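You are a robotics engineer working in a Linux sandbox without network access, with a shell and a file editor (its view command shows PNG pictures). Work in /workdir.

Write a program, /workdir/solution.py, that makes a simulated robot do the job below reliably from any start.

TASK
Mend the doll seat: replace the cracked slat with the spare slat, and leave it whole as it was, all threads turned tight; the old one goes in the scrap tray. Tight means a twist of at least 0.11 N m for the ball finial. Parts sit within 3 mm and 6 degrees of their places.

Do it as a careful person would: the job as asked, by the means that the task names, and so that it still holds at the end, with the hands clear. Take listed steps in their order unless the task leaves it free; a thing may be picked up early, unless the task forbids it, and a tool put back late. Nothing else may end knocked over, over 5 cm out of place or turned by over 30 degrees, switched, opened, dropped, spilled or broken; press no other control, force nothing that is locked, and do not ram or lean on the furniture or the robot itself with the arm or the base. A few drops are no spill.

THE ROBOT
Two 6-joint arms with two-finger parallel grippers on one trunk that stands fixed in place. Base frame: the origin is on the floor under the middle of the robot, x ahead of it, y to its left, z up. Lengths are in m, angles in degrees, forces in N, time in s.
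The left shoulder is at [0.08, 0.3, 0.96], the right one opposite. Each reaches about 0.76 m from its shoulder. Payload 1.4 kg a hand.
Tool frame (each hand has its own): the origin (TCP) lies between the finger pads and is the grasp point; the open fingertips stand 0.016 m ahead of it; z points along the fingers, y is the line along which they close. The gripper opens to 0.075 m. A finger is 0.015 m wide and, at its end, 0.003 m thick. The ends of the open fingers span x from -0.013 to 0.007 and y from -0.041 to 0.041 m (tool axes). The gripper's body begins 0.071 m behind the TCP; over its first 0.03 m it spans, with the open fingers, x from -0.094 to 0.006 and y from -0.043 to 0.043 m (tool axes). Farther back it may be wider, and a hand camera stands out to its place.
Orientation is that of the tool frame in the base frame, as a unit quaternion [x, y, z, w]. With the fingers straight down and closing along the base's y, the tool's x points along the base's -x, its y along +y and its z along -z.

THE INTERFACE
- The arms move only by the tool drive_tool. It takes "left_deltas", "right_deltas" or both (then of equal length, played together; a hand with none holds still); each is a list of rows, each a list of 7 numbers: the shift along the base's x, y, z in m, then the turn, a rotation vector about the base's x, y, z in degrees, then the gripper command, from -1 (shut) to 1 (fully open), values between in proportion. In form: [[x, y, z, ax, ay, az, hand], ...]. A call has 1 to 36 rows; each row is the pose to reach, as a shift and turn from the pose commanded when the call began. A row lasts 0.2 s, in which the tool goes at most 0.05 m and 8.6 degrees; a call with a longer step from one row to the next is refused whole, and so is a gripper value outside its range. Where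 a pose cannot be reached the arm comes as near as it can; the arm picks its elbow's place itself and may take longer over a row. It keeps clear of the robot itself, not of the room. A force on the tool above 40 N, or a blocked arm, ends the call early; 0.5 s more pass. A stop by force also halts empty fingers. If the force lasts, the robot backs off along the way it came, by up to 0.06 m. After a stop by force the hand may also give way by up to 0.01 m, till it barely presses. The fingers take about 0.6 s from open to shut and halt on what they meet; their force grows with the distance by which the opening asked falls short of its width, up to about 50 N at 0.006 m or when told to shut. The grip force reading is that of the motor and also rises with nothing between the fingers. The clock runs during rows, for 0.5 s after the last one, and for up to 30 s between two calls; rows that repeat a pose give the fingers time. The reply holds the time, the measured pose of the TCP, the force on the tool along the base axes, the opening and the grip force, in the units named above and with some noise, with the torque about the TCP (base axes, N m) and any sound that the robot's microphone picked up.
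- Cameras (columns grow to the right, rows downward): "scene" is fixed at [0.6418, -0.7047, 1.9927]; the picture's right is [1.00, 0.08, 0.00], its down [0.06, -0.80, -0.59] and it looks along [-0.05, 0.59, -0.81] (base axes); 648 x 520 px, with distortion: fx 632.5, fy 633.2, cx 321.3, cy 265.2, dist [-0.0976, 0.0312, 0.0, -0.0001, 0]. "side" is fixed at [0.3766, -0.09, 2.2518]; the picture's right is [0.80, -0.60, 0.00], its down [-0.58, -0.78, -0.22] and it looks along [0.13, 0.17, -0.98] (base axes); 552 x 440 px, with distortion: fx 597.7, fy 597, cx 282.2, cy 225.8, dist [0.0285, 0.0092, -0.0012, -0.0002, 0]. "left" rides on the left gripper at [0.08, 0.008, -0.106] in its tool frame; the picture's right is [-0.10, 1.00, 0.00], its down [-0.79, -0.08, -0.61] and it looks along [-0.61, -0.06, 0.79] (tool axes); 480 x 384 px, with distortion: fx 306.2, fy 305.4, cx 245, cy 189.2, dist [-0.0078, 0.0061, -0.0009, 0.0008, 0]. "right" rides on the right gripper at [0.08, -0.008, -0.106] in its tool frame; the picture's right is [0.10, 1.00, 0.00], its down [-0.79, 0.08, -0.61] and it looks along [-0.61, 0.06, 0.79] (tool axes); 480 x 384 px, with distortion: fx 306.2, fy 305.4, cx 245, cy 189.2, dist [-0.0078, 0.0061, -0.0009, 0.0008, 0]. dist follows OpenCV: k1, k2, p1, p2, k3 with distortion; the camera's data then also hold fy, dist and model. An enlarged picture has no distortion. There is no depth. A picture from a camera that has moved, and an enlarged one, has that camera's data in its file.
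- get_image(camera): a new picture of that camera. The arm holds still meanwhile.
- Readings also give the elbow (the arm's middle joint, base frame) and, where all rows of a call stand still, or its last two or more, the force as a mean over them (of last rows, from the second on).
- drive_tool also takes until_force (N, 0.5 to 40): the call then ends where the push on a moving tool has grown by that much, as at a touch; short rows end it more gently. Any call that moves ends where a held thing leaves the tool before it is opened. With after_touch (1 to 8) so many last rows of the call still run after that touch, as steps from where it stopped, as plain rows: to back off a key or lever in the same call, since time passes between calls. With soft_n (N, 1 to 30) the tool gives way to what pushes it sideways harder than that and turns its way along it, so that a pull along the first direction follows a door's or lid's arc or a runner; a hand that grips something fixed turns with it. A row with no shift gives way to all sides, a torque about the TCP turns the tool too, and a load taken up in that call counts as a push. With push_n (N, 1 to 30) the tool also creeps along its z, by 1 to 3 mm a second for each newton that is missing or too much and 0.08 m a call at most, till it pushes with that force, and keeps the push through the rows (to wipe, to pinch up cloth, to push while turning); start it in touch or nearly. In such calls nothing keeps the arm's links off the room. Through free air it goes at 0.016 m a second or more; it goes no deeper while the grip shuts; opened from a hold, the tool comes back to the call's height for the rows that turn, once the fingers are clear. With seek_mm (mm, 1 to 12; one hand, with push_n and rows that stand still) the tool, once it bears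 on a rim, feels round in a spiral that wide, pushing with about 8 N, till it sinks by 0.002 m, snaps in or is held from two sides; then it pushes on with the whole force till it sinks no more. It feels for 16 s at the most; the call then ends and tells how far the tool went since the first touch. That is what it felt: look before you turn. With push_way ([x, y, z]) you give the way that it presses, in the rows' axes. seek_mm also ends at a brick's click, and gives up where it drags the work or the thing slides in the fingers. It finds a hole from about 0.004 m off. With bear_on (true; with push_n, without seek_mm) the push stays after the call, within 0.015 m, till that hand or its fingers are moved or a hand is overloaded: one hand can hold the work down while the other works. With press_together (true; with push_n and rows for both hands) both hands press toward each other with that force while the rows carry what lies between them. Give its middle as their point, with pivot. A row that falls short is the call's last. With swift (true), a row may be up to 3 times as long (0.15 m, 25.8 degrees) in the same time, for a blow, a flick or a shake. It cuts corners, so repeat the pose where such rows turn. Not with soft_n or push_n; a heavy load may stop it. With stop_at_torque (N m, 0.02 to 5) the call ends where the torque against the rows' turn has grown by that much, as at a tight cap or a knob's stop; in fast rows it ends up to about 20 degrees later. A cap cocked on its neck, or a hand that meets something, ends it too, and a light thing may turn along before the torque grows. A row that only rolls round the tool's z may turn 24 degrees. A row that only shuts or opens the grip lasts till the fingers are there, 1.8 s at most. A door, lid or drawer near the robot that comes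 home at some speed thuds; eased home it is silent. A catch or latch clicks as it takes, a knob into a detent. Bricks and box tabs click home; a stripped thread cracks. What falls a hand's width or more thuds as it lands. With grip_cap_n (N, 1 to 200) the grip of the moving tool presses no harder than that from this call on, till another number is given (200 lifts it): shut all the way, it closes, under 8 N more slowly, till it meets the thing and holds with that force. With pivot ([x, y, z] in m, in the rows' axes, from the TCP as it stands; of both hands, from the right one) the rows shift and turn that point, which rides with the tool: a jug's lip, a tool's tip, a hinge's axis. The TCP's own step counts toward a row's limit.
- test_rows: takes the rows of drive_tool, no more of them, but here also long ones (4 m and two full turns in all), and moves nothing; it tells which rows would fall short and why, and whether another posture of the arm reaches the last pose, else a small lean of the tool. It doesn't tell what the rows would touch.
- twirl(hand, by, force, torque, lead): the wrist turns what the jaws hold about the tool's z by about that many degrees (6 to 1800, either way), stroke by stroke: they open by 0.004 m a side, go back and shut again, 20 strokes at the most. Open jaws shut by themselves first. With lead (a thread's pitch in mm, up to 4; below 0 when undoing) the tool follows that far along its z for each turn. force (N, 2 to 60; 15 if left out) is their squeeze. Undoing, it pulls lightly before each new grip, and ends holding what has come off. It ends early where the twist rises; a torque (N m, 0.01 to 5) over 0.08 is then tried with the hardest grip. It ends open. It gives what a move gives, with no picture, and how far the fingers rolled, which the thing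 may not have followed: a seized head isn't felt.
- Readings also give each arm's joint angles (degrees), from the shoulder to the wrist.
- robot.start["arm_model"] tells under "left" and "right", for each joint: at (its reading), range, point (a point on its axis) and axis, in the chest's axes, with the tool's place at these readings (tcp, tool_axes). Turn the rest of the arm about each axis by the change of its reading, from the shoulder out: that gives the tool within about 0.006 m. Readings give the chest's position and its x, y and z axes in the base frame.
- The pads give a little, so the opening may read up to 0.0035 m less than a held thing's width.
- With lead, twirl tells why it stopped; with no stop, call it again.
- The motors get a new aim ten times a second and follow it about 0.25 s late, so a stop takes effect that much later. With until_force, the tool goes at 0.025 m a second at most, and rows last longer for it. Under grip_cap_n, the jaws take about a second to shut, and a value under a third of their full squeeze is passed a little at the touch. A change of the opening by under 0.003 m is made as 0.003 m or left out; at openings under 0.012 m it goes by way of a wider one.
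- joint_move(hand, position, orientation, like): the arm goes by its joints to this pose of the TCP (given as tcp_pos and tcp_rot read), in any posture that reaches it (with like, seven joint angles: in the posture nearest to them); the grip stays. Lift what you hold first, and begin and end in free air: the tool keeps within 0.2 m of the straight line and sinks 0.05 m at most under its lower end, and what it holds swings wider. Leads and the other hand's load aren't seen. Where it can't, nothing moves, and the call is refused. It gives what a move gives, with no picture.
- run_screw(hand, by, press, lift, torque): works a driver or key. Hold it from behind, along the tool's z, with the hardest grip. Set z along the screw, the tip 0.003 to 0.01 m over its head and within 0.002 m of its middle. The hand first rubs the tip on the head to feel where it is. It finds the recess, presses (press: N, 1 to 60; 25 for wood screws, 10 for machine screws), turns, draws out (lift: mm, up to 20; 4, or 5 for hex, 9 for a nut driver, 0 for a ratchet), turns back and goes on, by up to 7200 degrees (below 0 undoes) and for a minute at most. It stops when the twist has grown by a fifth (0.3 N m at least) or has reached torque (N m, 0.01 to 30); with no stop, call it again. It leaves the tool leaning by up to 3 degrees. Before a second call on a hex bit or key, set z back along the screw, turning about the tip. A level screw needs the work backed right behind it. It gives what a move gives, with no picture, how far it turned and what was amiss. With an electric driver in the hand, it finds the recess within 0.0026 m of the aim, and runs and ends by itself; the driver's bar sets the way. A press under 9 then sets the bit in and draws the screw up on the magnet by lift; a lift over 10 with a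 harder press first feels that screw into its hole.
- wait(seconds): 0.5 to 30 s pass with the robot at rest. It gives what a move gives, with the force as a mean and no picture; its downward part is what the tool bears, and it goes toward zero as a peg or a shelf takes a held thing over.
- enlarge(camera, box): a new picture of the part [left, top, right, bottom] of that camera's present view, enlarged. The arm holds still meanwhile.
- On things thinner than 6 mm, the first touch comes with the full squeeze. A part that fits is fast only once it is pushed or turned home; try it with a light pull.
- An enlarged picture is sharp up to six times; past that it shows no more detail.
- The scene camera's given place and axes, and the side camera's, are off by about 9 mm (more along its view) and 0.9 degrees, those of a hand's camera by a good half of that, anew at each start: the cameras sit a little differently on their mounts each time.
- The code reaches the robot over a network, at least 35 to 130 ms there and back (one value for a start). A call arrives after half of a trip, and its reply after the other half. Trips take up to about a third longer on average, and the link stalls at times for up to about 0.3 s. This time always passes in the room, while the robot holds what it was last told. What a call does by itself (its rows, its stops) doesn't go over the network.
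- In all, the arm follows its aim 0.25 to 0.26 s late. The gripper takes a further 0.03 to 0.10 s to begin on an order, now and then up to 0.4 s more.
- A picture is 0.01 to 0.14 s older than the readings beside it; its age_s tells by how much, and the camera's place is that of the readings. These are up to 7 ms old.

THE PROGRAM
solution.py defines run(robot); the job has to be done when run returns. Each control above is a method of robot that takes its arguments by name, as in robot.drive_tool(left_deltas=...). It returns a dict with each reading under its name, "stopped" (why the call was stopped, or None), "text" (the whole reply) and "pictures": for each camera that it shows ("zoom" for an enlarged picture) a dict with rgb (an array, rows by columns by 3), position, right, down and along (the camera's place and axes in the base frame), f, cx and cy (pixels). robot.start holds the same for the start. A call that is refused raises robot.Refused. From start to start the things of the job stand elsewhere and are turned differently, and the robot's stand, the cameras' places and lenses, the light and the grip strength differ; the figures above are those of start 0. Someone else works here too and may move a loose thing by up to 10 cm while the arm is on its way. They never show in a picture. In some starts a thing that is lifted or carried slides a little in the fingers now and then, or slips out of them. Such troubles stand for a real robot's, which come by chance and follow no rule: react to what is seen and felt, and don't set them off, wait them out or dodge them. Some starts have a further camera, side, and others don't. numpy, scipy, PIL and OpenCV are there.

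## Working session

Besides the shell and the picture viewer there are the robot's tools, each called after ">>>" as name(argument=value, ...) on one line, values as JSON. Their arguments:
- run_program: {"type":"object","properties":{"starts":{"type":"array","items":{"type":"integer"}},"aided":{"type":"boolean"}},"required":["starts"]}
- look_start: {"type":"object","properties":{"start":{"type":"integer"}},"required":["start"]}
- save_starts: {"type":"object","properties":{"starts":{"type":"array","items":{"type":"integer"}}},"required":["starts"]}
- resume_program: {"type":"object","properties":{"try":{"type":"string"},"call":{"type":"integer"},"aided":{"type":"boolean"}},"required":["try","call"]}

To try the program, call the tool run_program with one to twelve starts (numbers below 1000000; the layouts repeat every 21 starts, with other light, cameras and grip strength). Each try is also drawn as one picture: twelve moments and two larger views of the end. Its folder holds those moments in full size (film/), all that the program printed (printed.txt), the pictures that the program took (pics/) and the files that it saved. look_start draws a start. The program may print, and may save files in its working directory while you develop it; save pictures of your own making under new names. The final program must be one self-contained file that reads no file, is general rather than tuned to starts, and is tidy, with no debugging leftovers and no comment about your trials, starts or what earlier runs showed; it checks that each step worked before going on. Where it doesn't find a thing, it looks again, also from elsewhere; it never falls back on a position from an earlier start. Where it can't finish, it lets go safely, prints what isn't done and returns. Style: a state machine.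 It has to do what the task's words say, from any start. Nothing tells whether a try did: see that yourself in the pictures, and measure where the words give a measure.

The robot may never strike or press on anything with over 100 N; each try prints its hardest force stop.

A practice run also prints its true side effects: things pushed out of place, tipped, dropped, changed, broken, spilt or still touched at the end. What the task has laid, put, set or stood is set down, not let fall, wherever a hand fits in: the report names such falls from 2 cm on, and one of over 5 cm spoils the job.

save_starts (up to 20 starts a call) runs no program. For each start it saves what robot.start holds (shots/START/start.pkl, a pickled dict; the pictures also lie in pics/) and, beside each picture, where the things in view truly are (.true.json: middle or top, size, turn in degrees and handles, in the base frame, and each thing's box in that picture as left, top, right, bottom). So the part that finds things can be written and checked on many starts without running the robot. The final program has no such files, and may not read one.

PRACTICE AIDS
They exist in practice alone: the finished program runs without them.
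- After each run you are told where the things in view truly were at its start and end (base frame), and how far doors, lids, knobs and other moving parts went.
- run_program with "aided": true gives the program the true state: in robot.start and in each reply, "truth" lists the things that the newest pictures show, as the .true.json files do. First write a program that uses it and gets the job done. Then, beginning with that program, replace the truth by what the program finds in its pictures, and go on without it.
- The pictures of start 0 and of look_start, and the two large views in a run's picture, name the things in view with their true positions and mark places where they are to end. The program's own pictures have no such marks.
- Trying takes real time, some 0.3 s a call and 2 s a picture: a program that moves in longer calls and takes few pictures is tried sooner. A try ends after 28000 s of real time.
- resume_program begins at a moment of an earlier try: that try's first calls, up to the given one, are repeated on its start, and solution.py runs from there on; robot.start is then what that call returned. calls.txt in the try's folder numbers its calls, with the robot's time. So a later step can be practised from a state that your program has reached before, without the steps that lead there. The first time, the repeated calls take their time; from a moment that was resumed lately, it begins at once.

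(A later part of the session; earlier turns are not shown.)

```bash
cd /workdir; python3 - <<'E'
import pickle,numpy as np,cv2
ims=[]
for s in range(21):
    d=pickle.load(open(f'shots/{s}/start.pkl','rb'))
    im=d['pictures']['scene']['rgb'][:,:,::-1].copy()
    im=cv2.resize(im,(648,520))
    cv2.putText(im,str(s),(10,30),0,1,(0,255,255),2)
    ims.append(im)
import os; os.makedirs('v',exist_ok=True)
for k in range(0,21,6):
    g=ims[k:k+6]
    while len(g)<6: g.append(np.zeros_like(ims[0]))
    cv2.imwrite(f'v/scenes{k//6}.png',np.vstack([np.hstack(g[:3]),np.hstack(g[3:])]))
E
```

```text
(no output)
```

View /workdir/v/scenes0.png

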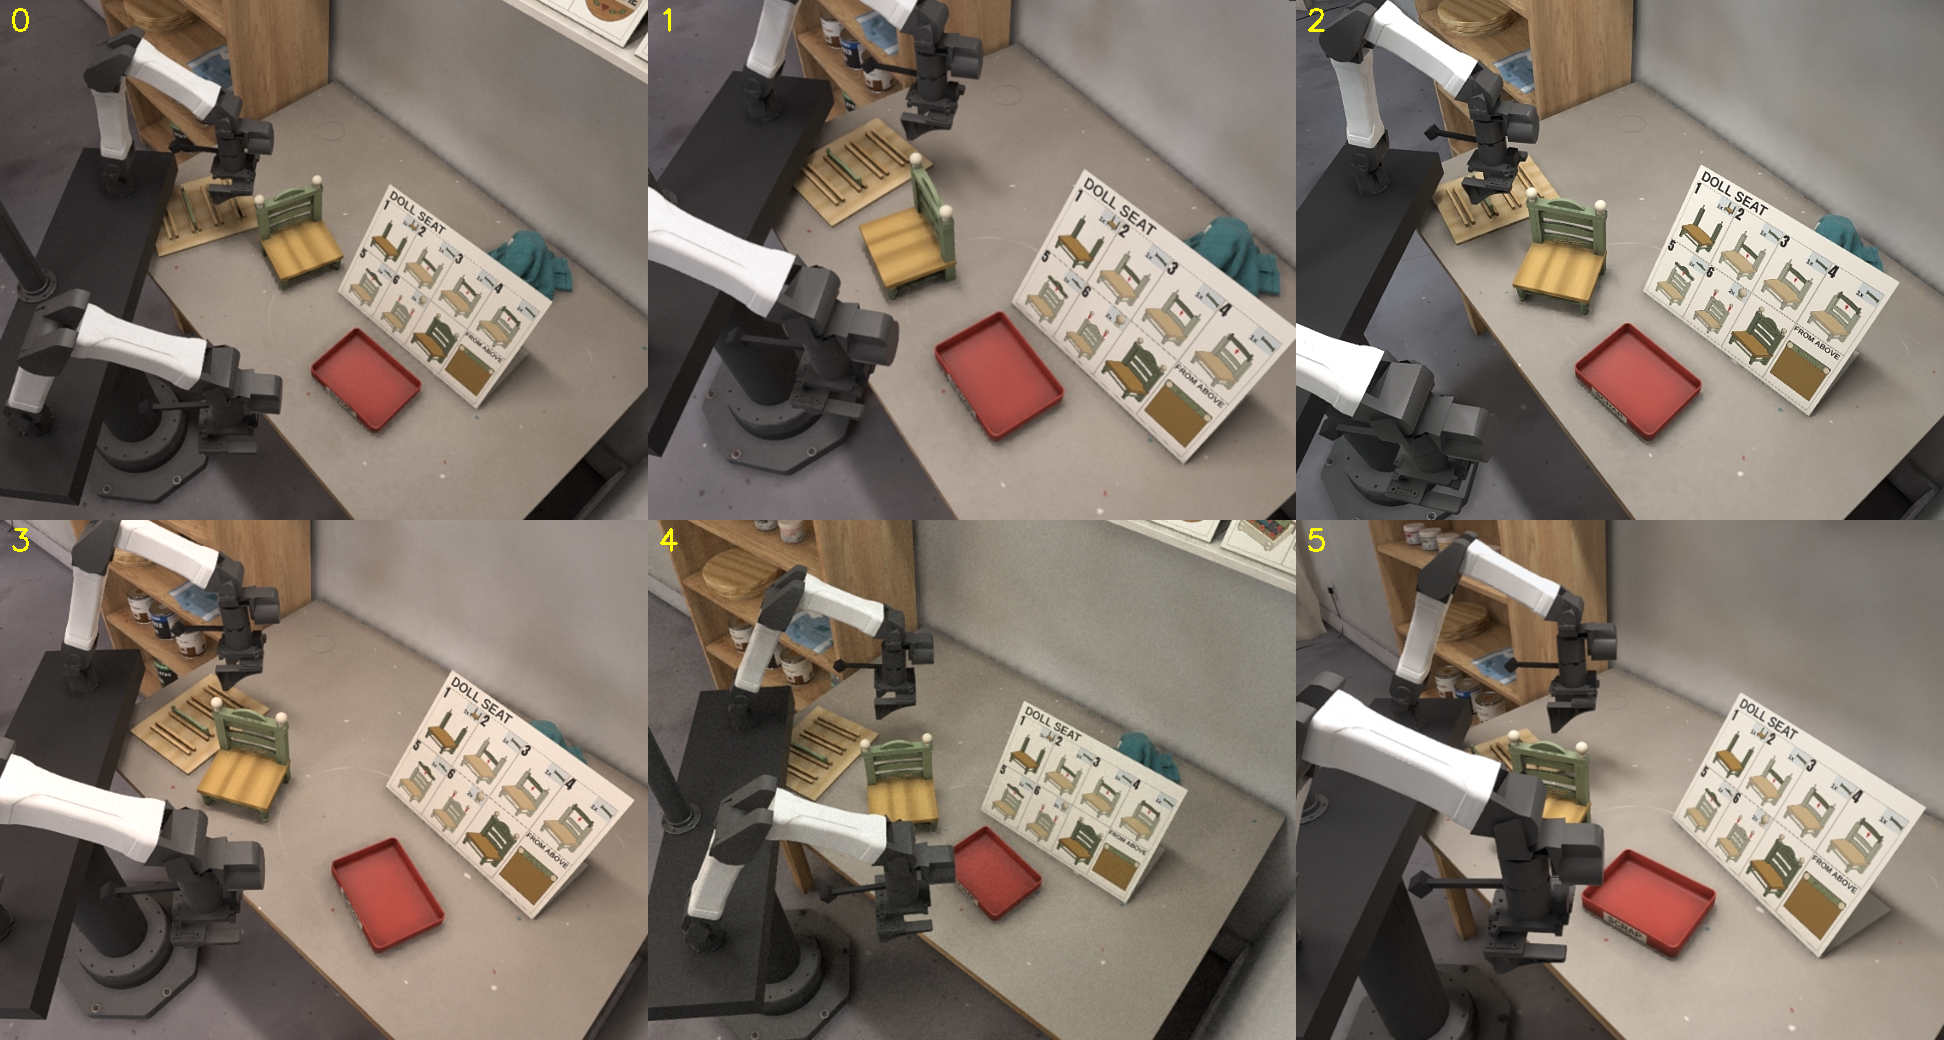

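View /workdir/v/scenes1.png

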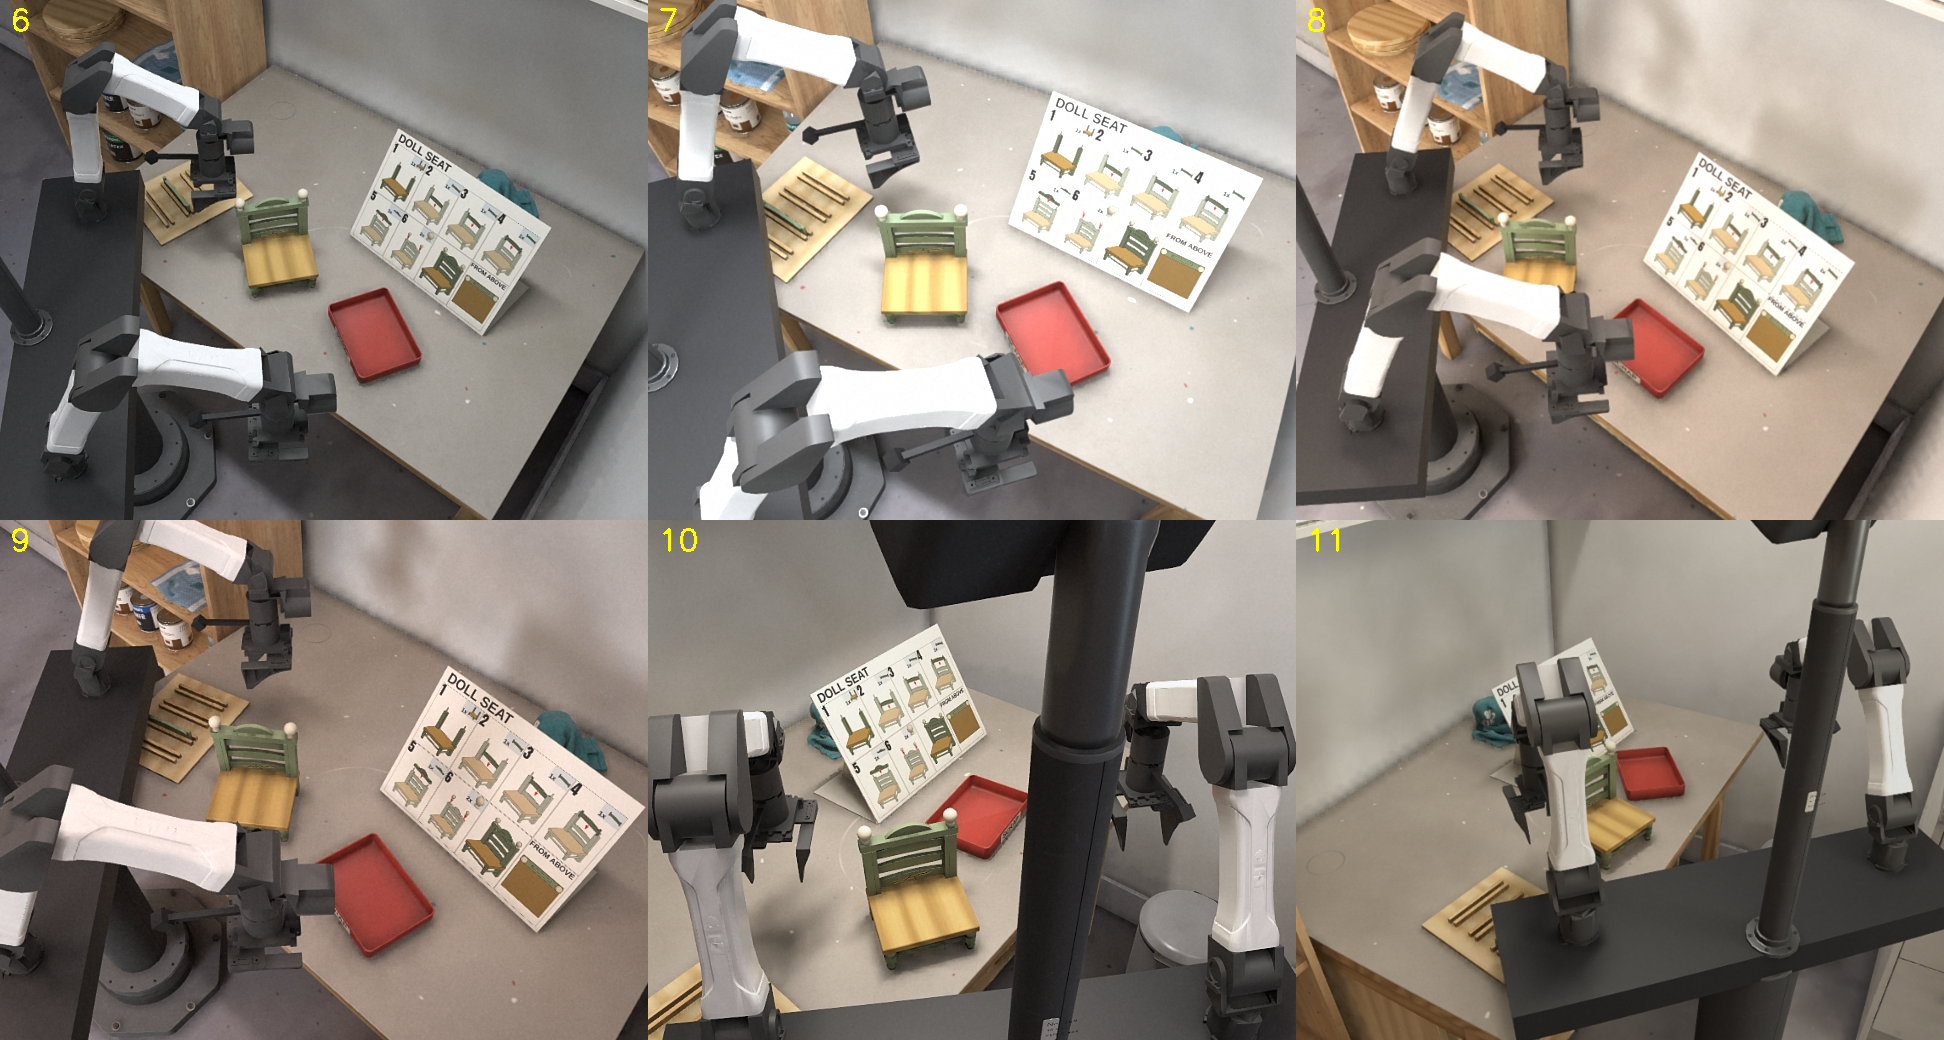

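View /workdir/v/scenes2.png

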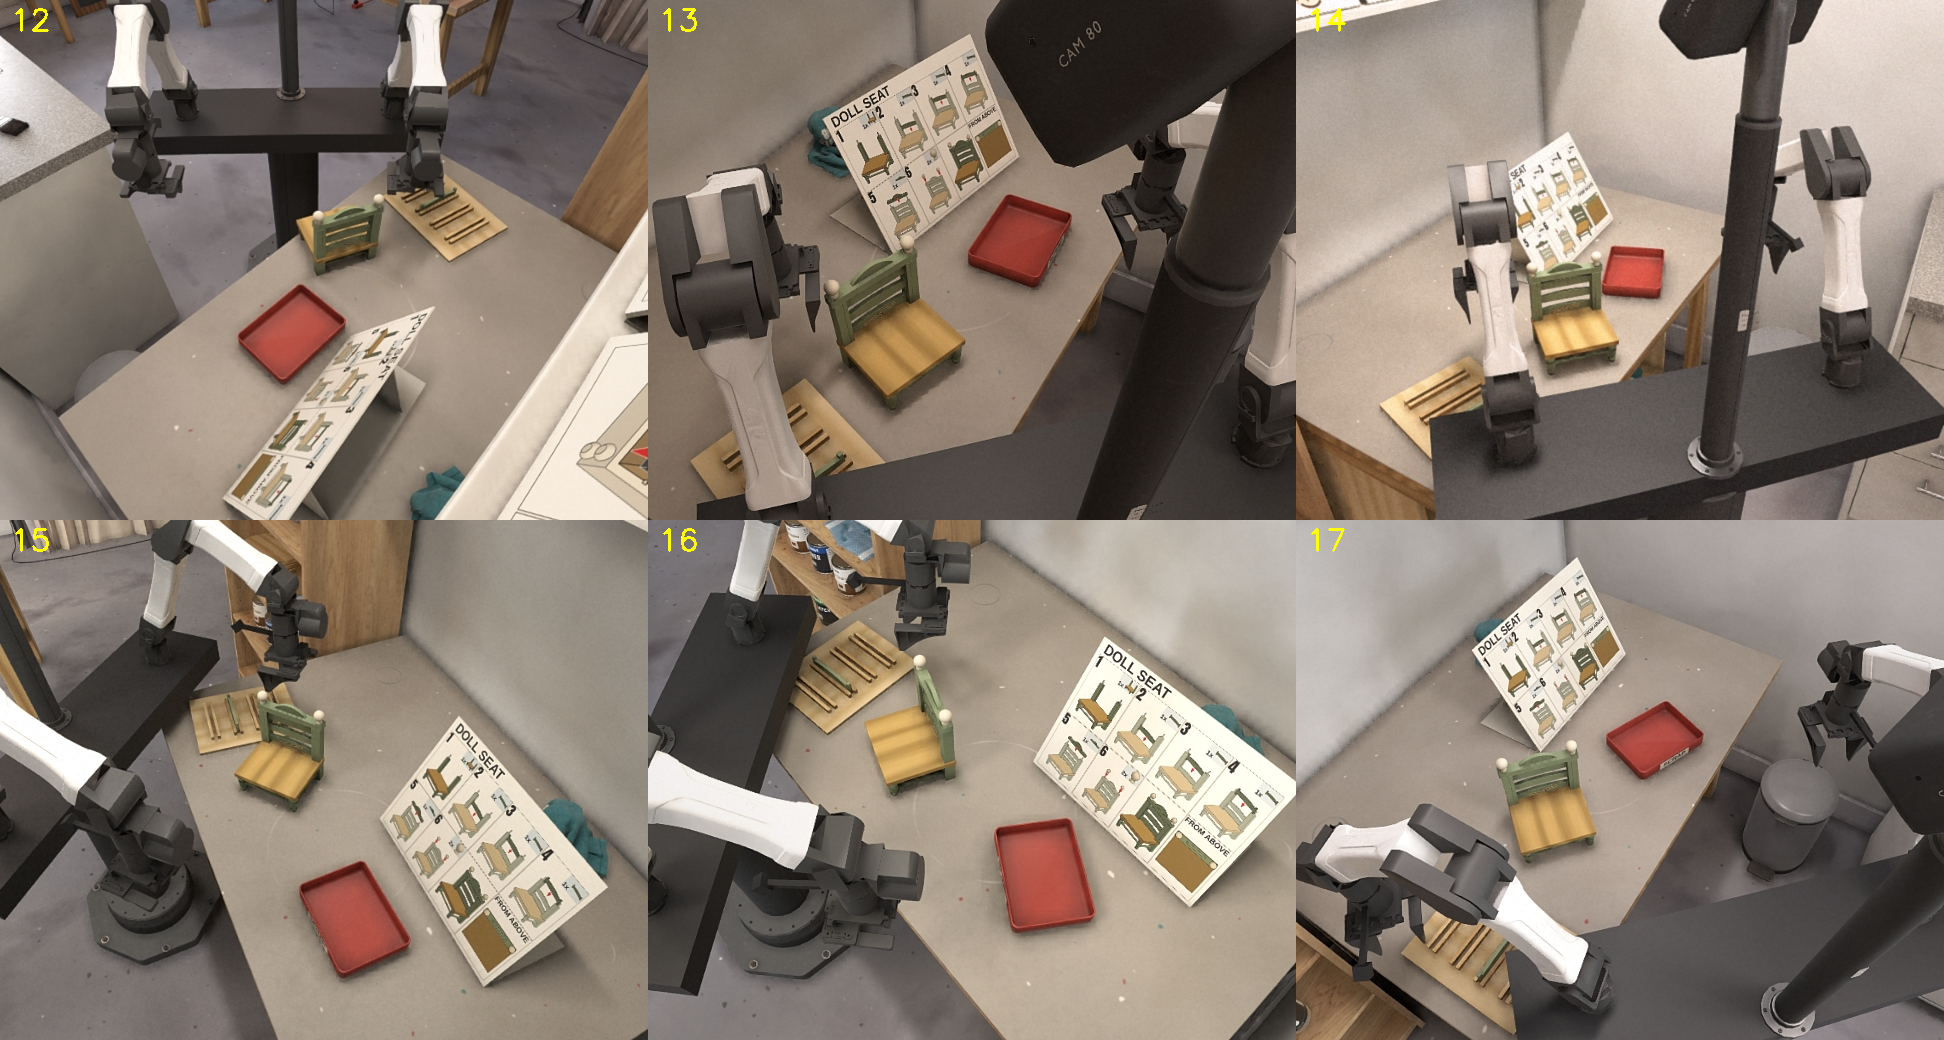

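```bash
cd /workdir; cat > solution.py <<'E'
import numpy as np, cv2
def run(robot):
    def sv(r,name,key='zoom'):
        p=r['pictures'][key]; print(name,{k:(v if k!='rgb' else v.shape) for k,v in p.items()}); print(r['text'])
        cv2.imwrite(name+'.png',p['rgb'][:,:,::-1])
    sv(robot.enlarge(camera='scene',box=[220,190,330,330]),'chair')
    sv(robot.enlarge(camera='scene',box=[100,140,230,290]),'stand')
    sv(robot.enlarge(camera='scene',box=[370,100,500,210]),'card1')
    sv(robot.enlarge(camera='scene',box=[480,130,620,260]),'card2')
    sv(robot.enlarge(camera='scene',box=[360,170,490,280]),'card3')
    sv(robot.enlarge(camera='scene',box=[460,200,590,320]),'card4')
    print(robot.start.get('truth'))
E
```

```text
(no output)
```

>>> run_program(starts=[7], aided=true)

```text
start 7: the program ran to its end; ended at 0 s after 6 calls; force stops 0; side effects: none; picture: runs/003_start7/film.png
truly, at the start (base frame, m): doll seat frame middle [0.445, 0.078, 0.815], turned -17.0 degrees; spare slat middle [0.194, 0.344, 0.746], turned -53.0 degrees; back slat middle [0.463, 0.134, 0.835], turned -17.0 degrees; back slat middle [0.463, 0.134, 0.869], turned -17.0 degrees; top rail middle [0.463, 0.134, 0.903], turned -17.0 degrees; ball finial middle [0.394, 0.156, 0.916], turned -17.0 degrees; ball finial middle [0.532, 0.113, 0.916], turned -17.0 degrees; cracked slat middle [0.463, 0.134, 0.801], turned -17.0 degrees; scrap top [0.646, -0.096, 0.724], turned -84.0 degrees; slat stand middle [0.218, 0.362, 0.73], turned -53.0 degrees; scrap tray middle [0.646, -0.096, 0.737], turned -84.0 degrees
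truly, at the end (base frame, m): doll seat frame middle [0.445, 0.078, 0.815], turned -17.0 degrees; spare slat middle [0.194, 0.344, 0.746], turned -53.0 degrees; back slat middle [0.463, 0.134, 0.835], turned -17.0 degrees; back slat middle [0.463, 0.134, 0.869], turned -17.0 degrees; top rail middle [0.463, 0.134, 0.903], turned -17.0 degrees; ball finial middle [0.394, 0.156, 0.916], turned -17.0 degrees; ball finial middle [0.532, 0.113, 0.916], turned -17.0 degrees; cracked slat middle [0.463, 0.134, 0.801], turned -17.0 degrees; scrap top [0.646, -0.096, 0.724], turned -84.0 degrees; slat stand middle [0.218, 0.362, 0.73], turned -53.0 degrees; scrap tray middle [0.646, -0.096, 0.737], turned -84.0 degrees
3)}
4.61 times; it has an f, cx and cy of its own
card2 {'position': array([ 0.3651, -0.52  ,  1.7407]), 'right': array([ 0.9526, -0.3041,  0.    ]), 'down': array([-0.2571, -0.8053, -0.5342]), 'along': array([ 0.1624,  0.5089, -0.8454]), 'f': 2235.8, 'cx': -583.2, 'cy': 540.0, 'age_s': 0.097, 'rgb': (520, 648, 3)}
3.88 times; it has an f, cx and cy of its own
card3 {'position': array([ 0.3651, -0.52  ,  1.7407]), 'right': array([ 0.9526, -0.3041,  0.    ]), 'down': array([-0.2571, -0.8053, -0.5342]), 'along': array([ 0.1624,  0.5089, -0.8454]), 'f': 2698.9, 'cx': -166.2, 'cy': 449.8, 'age_s': 0.077, 'rgb': (520, 648, 3)}
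4.68 times; it has an f, cx and cy of its own
card4 {'position': array([ 0.3651, -0.52  ,  1.7407]), 'right': array([ 0.9526, -0.3041,  0.    ]), 'down': array([-0.2571, -0.8053, -0.5342]), 'along': array([ 0.1624,  0.5089, -0.8454]), 'f': 2444.8, 'cx': -554.4, 'cy': 282.2, 'age_s': 0.09, 'rgb': (520, 648, 3)}
4.24 times; it has an f, cx and cy of its own
[{'name': 'doll seat frame', 'centre': [0.445, 0.078, 0.815], 'size': [0.164, 0.144, 0.189], 'yaw': -17.0, 'tilt': 0, 'foot_top_z': [0.72, 0.909]}, {'name': 'spare slat', 'centre': [0.194, 0.344, 0.746], 'size': [0.131, 0.008, 0.034], 'yaw': -53.0, 'tilt': 0, 'foot_top_z': [0.729, 0.763]}, {'name': 'back slat', 'centre': [0.463, 0.134, 0.835], 'size': [0.131, 0.008, 0.034], 'yaw': -17.0, 'tilt': 0, 'foot_top_z': [0.818, 0.852]}, {'name': 'back slat', 'centre': [0.463, 0.134, 0.869], 'size': [0.131, 0.008, 0.034], 'yaw': -17.0, 'tilt': 0, 'foot_top_z': [0.852, 0.886]}, {'name': 'top rail', 'centre': [0.463, 0.134, 0.903], 'size': [0.168, 0.022, 0.032], 'yaw': -17.0, 'tilt': 0, 'foot_top_z': [0.886, 0.919]}, {'name': 'ball finial', 'centre': [0.394, 0.156, 0.916], 'size': [0.024, 0.023, 0.031], 'yaw': -17.0, 'tilt': 0, 'foot_top_z': [0.9, 0.931]}, {'name': 'ball finial', 'centre': [0.532, 0.113, 0.916], 'size': [0.024, 0.023, 0.031], 'yaw': -17.0, 'tilt': 0, 'foot_top_z': [0.9, 0.931]}, {'name': 'cracked slat', 'centre': [0.463, 0.134, 0.801], 'size': [0.131, 0.008, 0.034], 'yaw': -17.0, 'tilt': 0, 'foot_top_z': [0.784, 0.818]}, {'name': 'scrap', 'top': [0.646, -0.096, 0.724], 'size': [0.194, 0.144], 'yaw': -84.0}, {'name': 'slat stand', 'centre': [0.218, 0.362, 0.73], 'size': [0.22, 0.28, 0.021], 'yaw': -53.0, 'tilt': 0, 'foot_top_z': [0.72, 0.741]}, {'name': 'scrap tray', 'centre': [0.646, -0.096, 0.737], 'size': [0.2,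 0.15, 0.035], 'yaw': -84.0, 'tilt': 0, 'foot_top_z': [0.72, 0.755]}]
```

```bash
cd /workdir; ls -R runs/003_start7 | head -50; cd runs/003_start7; python3 -c "
import cv2,numpy as np
a=[cv2.imread(f'{n}.png') for n in ['chair','stand','card1','card2','card3','card4']]
cv2.imwrite('/workdir/v/a.png',np.vstack([np.hstack(a[:3]),np.hstack(a[3:])]))"; cat calls.txt
```

```text
runs/003_start7:
calls.txt
card1.png
card2.png
card3.png
card4.png
chair.png
film
film.png
pics
printed.txt
solution.py
stand.png

runs/003_start7/film:
00_0s.png
01_0s.png
02_0s.png
03_0s.png
04_0s.png
05_0s.png
06_0s.png
07_0s.png
08_0s.png
09_0s.png
10_0s.png
11_0s.png

runs/003_start7/pics:
000_left.json
000_left.png
000_right.json
000_right.png
000_scene.json
000_scene.png
000_side.json
000_side.png
001_zoom.json
001_zoom.png
002_zoom.json
002_zoom.png
003_zoom.json
003_zoom.png
004_zoom.json
004_zoom.png
005_zoom.json
005_zoom.png
006_zoom.json
006_zoom.png
1 0.1 s enlarge
2 0.1 s enlarge
3 0.2 s enlarge
4 0.3 s enlarge
5 0.4 s enlarge
6 0.5 s enlarge
```

View /workdir/v/a.png

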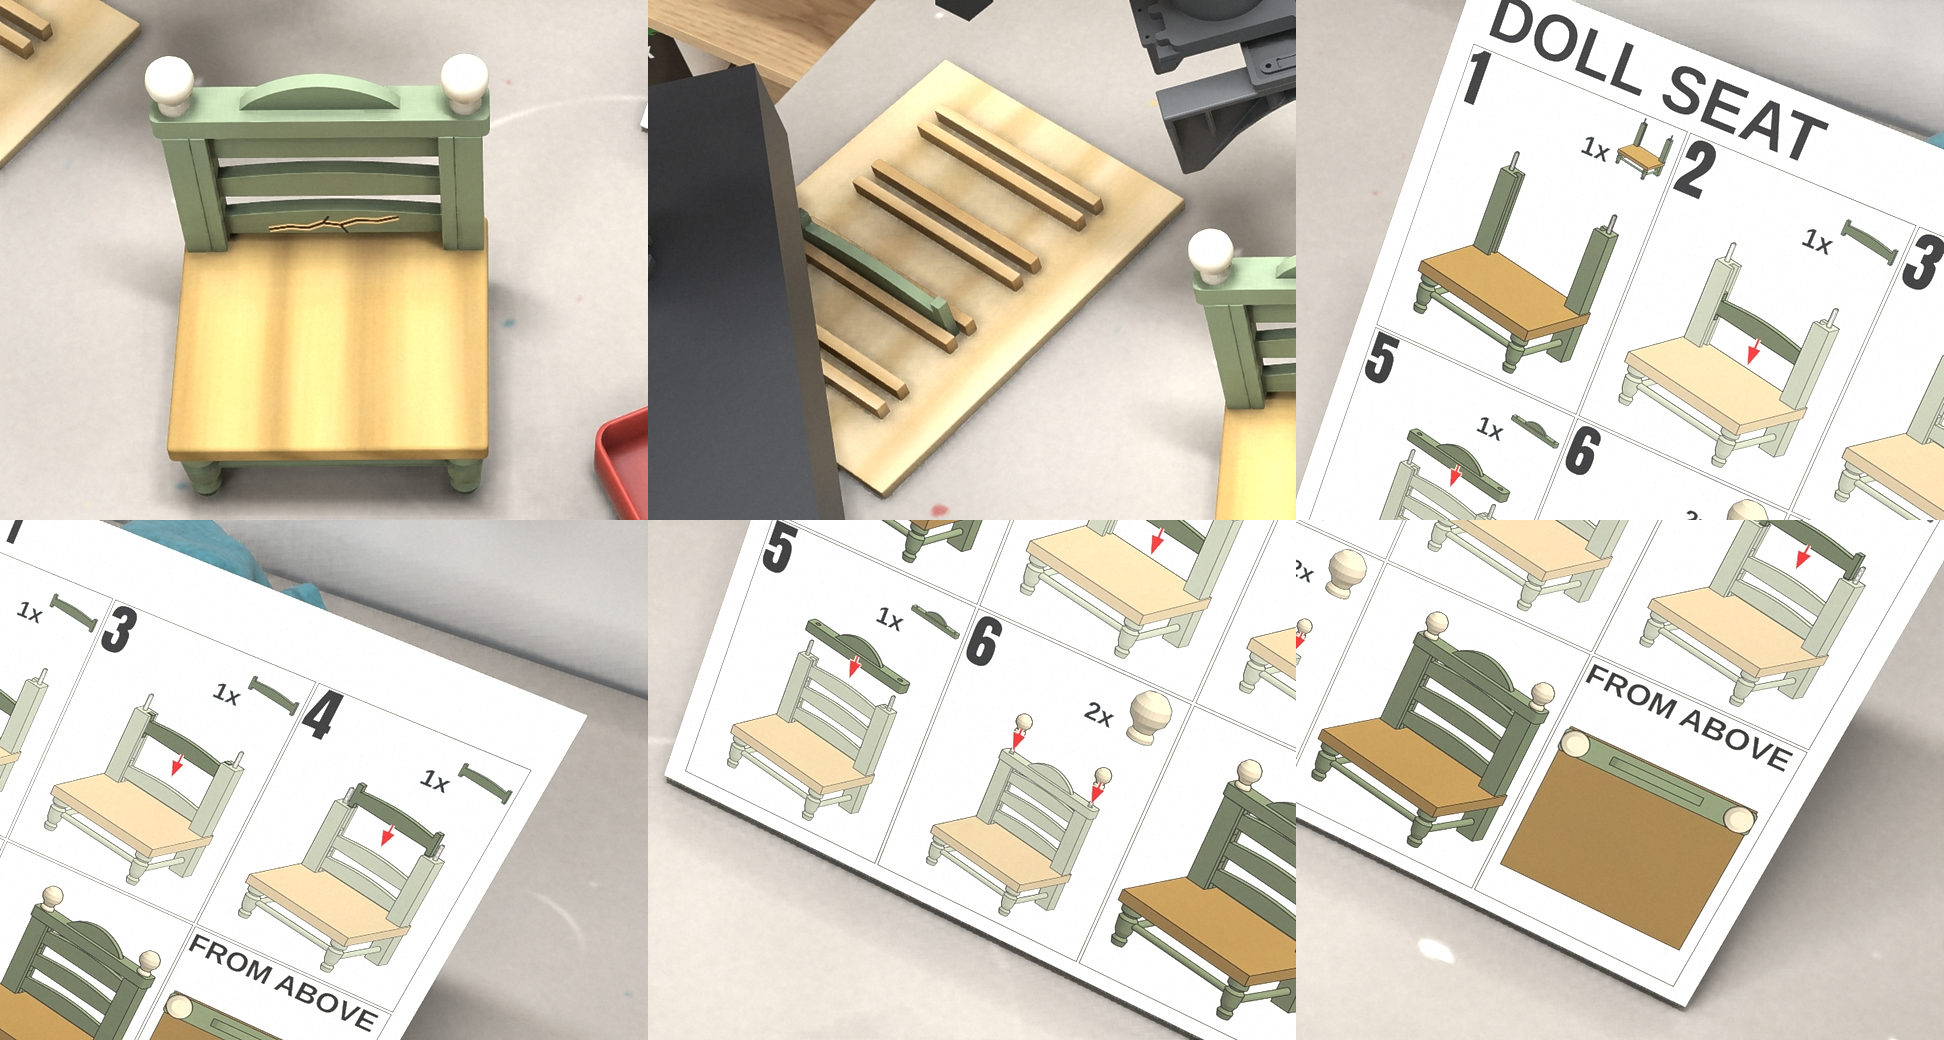

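```bash
mkdir -p /workdir/dev; cd /workdir/dev; cat > xlib.py <<'E'
import numpy as np, cv2, pickle, time
from scipy.spatial.transform import Rotation as Rot
np.set_printoptions(precision=4,suppress=True,linewidth=200)
def down(yaw,pitch=0,roll=0):
    """tool pointing down, its -x along heading yaw"""
    return Rot.from_euler('z',yaw,degrees=True).as_matrix()@Rot.from_euler('yx',[-pitch,roll],degrees=True).as_matrix()@np.diag([-1.,1,-1])
class X:
    def __init__(s,robot):
        s.r=robot; s.last=robot.start; s.g={'left':1.,'right':1.}; s.n=0; s.truth=robot.start.get('truth')
    def pose(s,h='left'):
        return np.array(s.last[h+'_tcp_pos']),Rot.from_quat(s.last[h+'_tcp_rot']).as_matrix()
    def take(s,r):
        if 'left_tcp_pos' in r: s.last=r
        if r.get('truth'): s.truth=r['truth']
        return r
    def rows(s,rows,h='left',**k):
        return s.take(s.r.drive_tool(**{h+'_deltas':[[float(v) for v in r] for r in rows]},**k))
    def rel(s,dp,dr=(0,0,0),h='left',g=None,step=0.03,astep=7,hold=1,**k):
        if g is not None: s.g[h]=g
        dp=np.array(dp,float);dr=np.array(dr,float)
        n=int(max(1,np.ceil(np.linalg.norm(dp)/step),np.ceil(np.linalg.norm(dr)/astep)))
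        rows=[[*(dp*i/n),*(dr*i/n),s.g[h]] for i in list(range(1,n+1))+[n]*hold]
        return s.rows(rows,h,**k)
    def go(s,p,R,h='left',it=1,**k):
        for i in range(it):
            p0,R0=s.pose(h)
            r=s.rel(np.array(p)-p0,Rot.from_matrix(R@R0.T).as_rotvec(degrees=True),h,**k)
        p0,R0=s.pose(h)
        print('go',h,'err mm',(p0-p)*1e3,'deg',Rot.from_matrix(R0@R.T).as_rotvec(degrees=True),'F',r[h+'_force'],r['stopped'])
        return r
    def show(s,tag='',h='left'):
        r=s.last;p,R=s.pose(h)
        print(tag,'t',r['time_s'],p,'rv',Rot.from_matrix(R@down(0).T).as_euler('xyz',degrees=True).round(2),'F',r[h+'_force'],'M',r[h+'_moment'],'op',r[h+'_opening'],'gf',r[h+'_grasp_force'],r['stopped'])
    def thing(s,n):
        return [t for t in s.truth if t['name']==n]
    def save(s,name,r):
        for c,p in r['pictures'].items():
            pickle.dump(dict(pic=dict(p),read={k:v for k,v in s.last.items() if k not in('pictures','text')},truth=r.get('truth')),open(f'{name}.pkl','wb'))
            cv2.imwrite(f'{name}.png',p['rgb'][:,:,::-1])
    def pic(s,name,cam='left',box=None):
        r=s.r.get_image(camera=cam) if box is None else s.r.enlarge(camera=cam,box=[int(v) for v in box])
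        s.take(r); s.save(name,r); return r
E
cat > e1.py <<'E'
def run(robot):
    x=X(robot)
    t=x.thing('top rail')[0]; c=np.array(t['centre']); yaw=t['yaw']
    p,R=x.pose()
    t0=time.time()
    r=x.go([p[0],p[1],1.0],R); print(time.time()-t0, list(r.keys()), list(r['pictures'])); print(r['text'])
    r=x.go([c[0],c[1],1.02],down(yaw)); x.show()
    for i in range(4): x.go([c[0],c[1],1.02],down(yaw))
    t0=time.time();r=x.pic('a0'); print(time.time()-t0, list(r.keys()),r['text'])
    x.go([c[0],c[1],0.97],down(yaw),it=2)
    x.pic('a1')
    x.rel([0,0,0],g=-0.6,hold=3); x.show()
    x.pic('a2')
    x.rel([0,0,0],g=-1,hold=3); x.show()
    x.pic('a3')
    x.pic('a4',box=[160,100,320,228])
    for ax in range(3):
        for sg in (1,-1):
            for i in range(8):
                d=np.zeros(3);d[ax]=sg*0.001
                x.rel(d,hold=0); x.show(f'{ax} {sg}')
E
cat xlib.py e1.py > ../solution.py
```

```text
(no output)
```

>>> run_program(starts=[7], aided=true)

```text
start 7: the program ran to its end; ended at 48 s after 63 calls; force stops 0; side effects: none; picture: runs/004_start7/film.png
truly, at the start (base frame, m): doll seat frame middle [0.445, 0.078, 0.815], turned -17.0 degrees; spare slat middle [0.194, 0.344, 0.746], turned -53.0 degrees; back slat middle [0.463, 0.134, 0.835], turned -17.0 degrees; back slat middle [0.463, 0.134, 0.869], turned -17.0 degrees; top rail middle [0.463, 0.134, 0.903], turned -17.0 degrees; ball finial middle [0.394, 0.156, 0.916], turned -17.0 degrees; ball finial middle [0.532, 0.113, 0.916], turned -17.0 degrees; cracked slat middle [0.463, 0.134, 0.801], turned -17.0 degrees; scrap top [0.646, -0.096, 0.724], turned -84.0 degrees; slat stand middle [0.218, 0.362, 0.73], turned -53.0 degrees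; scrap tray middle [0.646, -0.096, 0.737], turned -84.0 degrees
truly, at the end (base frame, m): doll seat frame middle [0.445, 0.078, 0.815], turned -17.0 degrees; spare slat middle [0.194, 0.344, 0.746], turned -53.0 degrees; back slat middle [0.463, 0.134, 0.835], turned -17.0 degrees; back slat middle [0.463, 0.134, 0.869], turned -17.0 degrees; top rail middle [0.463, 0.134, 0.903], turned -17.0 degrees; ball finial middle [0.394, 0.156, 0.916], turned -17.0 degrees; ball finial middle [0.532, 0.113, 0.916], turned -17.0 degrees; cracked slat middle [0.463, 0.134, 0.801], turned -17.0 degrees; scrap top [0.646, -0.096, 0.724], turned -84.0 degrees; scrap tray middle [0.646, -0.096, 0.737], turned -84.0 degrees; slat stand middle [0.218, 0.362, 0.73], turned -53.0 degrees
-0.05, -0.01, -0.03] op 0.0 gf 34.4 None
1 -1 t 33.4 [0.4326 0.2071 0.9894] rv [ -0.97  -2.04 -10.08] F [4.1, -0.5, 1.7] M [-0.06, -0.02, -0.04] op 0.0 gf 34.8 None
1 -1 t 34.2 [0.4326 0.2069 0.9896] rv [ -0.97  -2.04 -10.08] F [4.1, -1.3, 2.6] M [-0.07, -0.02, -0.06] op 0.0 gf 34.7 None
1 -1 t 34.9 [0.4327 0.2062 0.9894] rv [ -0.98  -1.93 -10.2 ] F [1.0, 0.5, 0.0] M [-0.04, 0.0, -0.05] op 0.0 gf 34.3 None
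1 -1 t 35.7 [0.4327 0.2061 0.9894] rv [ -0.98  -1.93 -10.2 ] F [0.1, 0.7, 0.1] M [-0.11, -0.03, -0.08] op 0.0 gf 34.8 None
2 1 t 36.5 [0.4326 0.2061 0.9895] rv [ -0.98  -1.93 -10.2 ] F [-1.3, 1.2, -1.4] M [-0.08, -0.03, -0.03] op 0.0 gf 34.5 None
2 1 t 37.2 [0.4325 0.2059 0.9895] rv [ -0.98  -1.93 -10.2 ] F [-2.9, 2.1, -1.6] M [-0.05, -0.08, -0.1] op 0.0 gf 34.5 None
2 1 t 38.0 [0.4325 0.206  0.9895] rv [ -0.98  -1.93 -10.2 ] F [0.2, 0.3, -0.5] M [-0.09, -0.07, -0.01] op 0.0 gf 34.7 None
2 1 t 38.8 [0.4325 0.206  0.9896] rv [ -0.98  -1.93 -10.2 ] F [-2.3, 1.9, -1.4] M [-0.1, -0.12, -0.03] op 0.0 gf 34.8 None
2 1 t 39.5 [0.4325 0.2059 0.9896] rv [ -0.85  -2.03 -10.2 ] F [5.5, -0.1, 2.3] M [-0.11, 0.01, -0.09] op 0.0 gf 34.1 None
2 1 t 40.3 [0.4325 0.2059 0.9896] rv [ -0.85  -2.03 -10.2 ] F [2.4, -0.6, 0.4] M [-0.11, -0.08, -0.08] op 0.0 gf 34.8 None
2 1 t 41.1 [0.4325 0.2058 0.9896] rv [ -0.85  -2.03 -10.2 ] F [4.1, 0.2, 1.4] M [-0.08, 0.01, -0.08] op 0.0 gf 34.5 None
2 1 t 41.9 [0.4324 0.2058 0.9897] rv [ -0.85  -2.03 -10.2 ] F [1.2, 0.4, -1.6] M [-0.12, -0.06, -0.08] op 0.0 gf 34.2 None
2 -1 t 42.6 [0.4324 0.2057 0.9897] rv [ -0.85  -2.03 -10.2 ] F [2.8, -0.1, -0.3] M [-0.1, -0.03, -0.1] op 0.0 gf 34.6 None
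2 -1 t 43.4 [0.4324 0.2057 0.9897] rv [ -0.85  -2.03 -10.2 ] F [3.0, 0.4, 0.5] M [-0.14, -0.02, -0.09] op 0.0 gf 34.3 None
2 -1 t 44.2 [0.4324 0.2057 0.9897] rv [ -0.85  -2.03 -10.2 ] F [6.2, -0.7, 2.2] M [-0.09, -0.02, -0.08] op 0.0 gf 34.8 None
2 -1 t 45.0 [0.432  0.2056 0.9894] rv [ -0.85  -2.03 -10.2 ] F [8.0, -1.2, 2.8] M [-0.12, -0.01, -0.11] op 0.0 gf 34.2 None
2 -1 t 45.7 [0.4302 0.206  0.9877] rv [ -0.91  -1.46 -10.2 ] F [9.0, -1.3, 3.9] M [-0.05, 0.07, -0.11] op 0.0 gf 34.7 None
2 -1 t 46.5 [0.4293 0.2059 0.9866] rv [ -0.93  -1.23 -10.2 ] F [9.4, -1.5, 4.0] M [-0.12, 0.1, -0.11] op 0.0 gf 34.2 None
2 -1 t 47.2 [0.4286 0.2063 0.9854] rv [ -0.84  -0.88 -10.21] F [9.6, -0.8, 5.2] M [-0.05, 0.15, -0.06] op 0.0 gf 34.3 None
2 -1 t 48.0 [0.4282 0.2064 0.9849] rv [ -0.85  -0.77 -10.09] F [9.6, -1.6, 3.9] M [-0.13, 0.15, -0.08] op 0.0 gf 34.4 None
```

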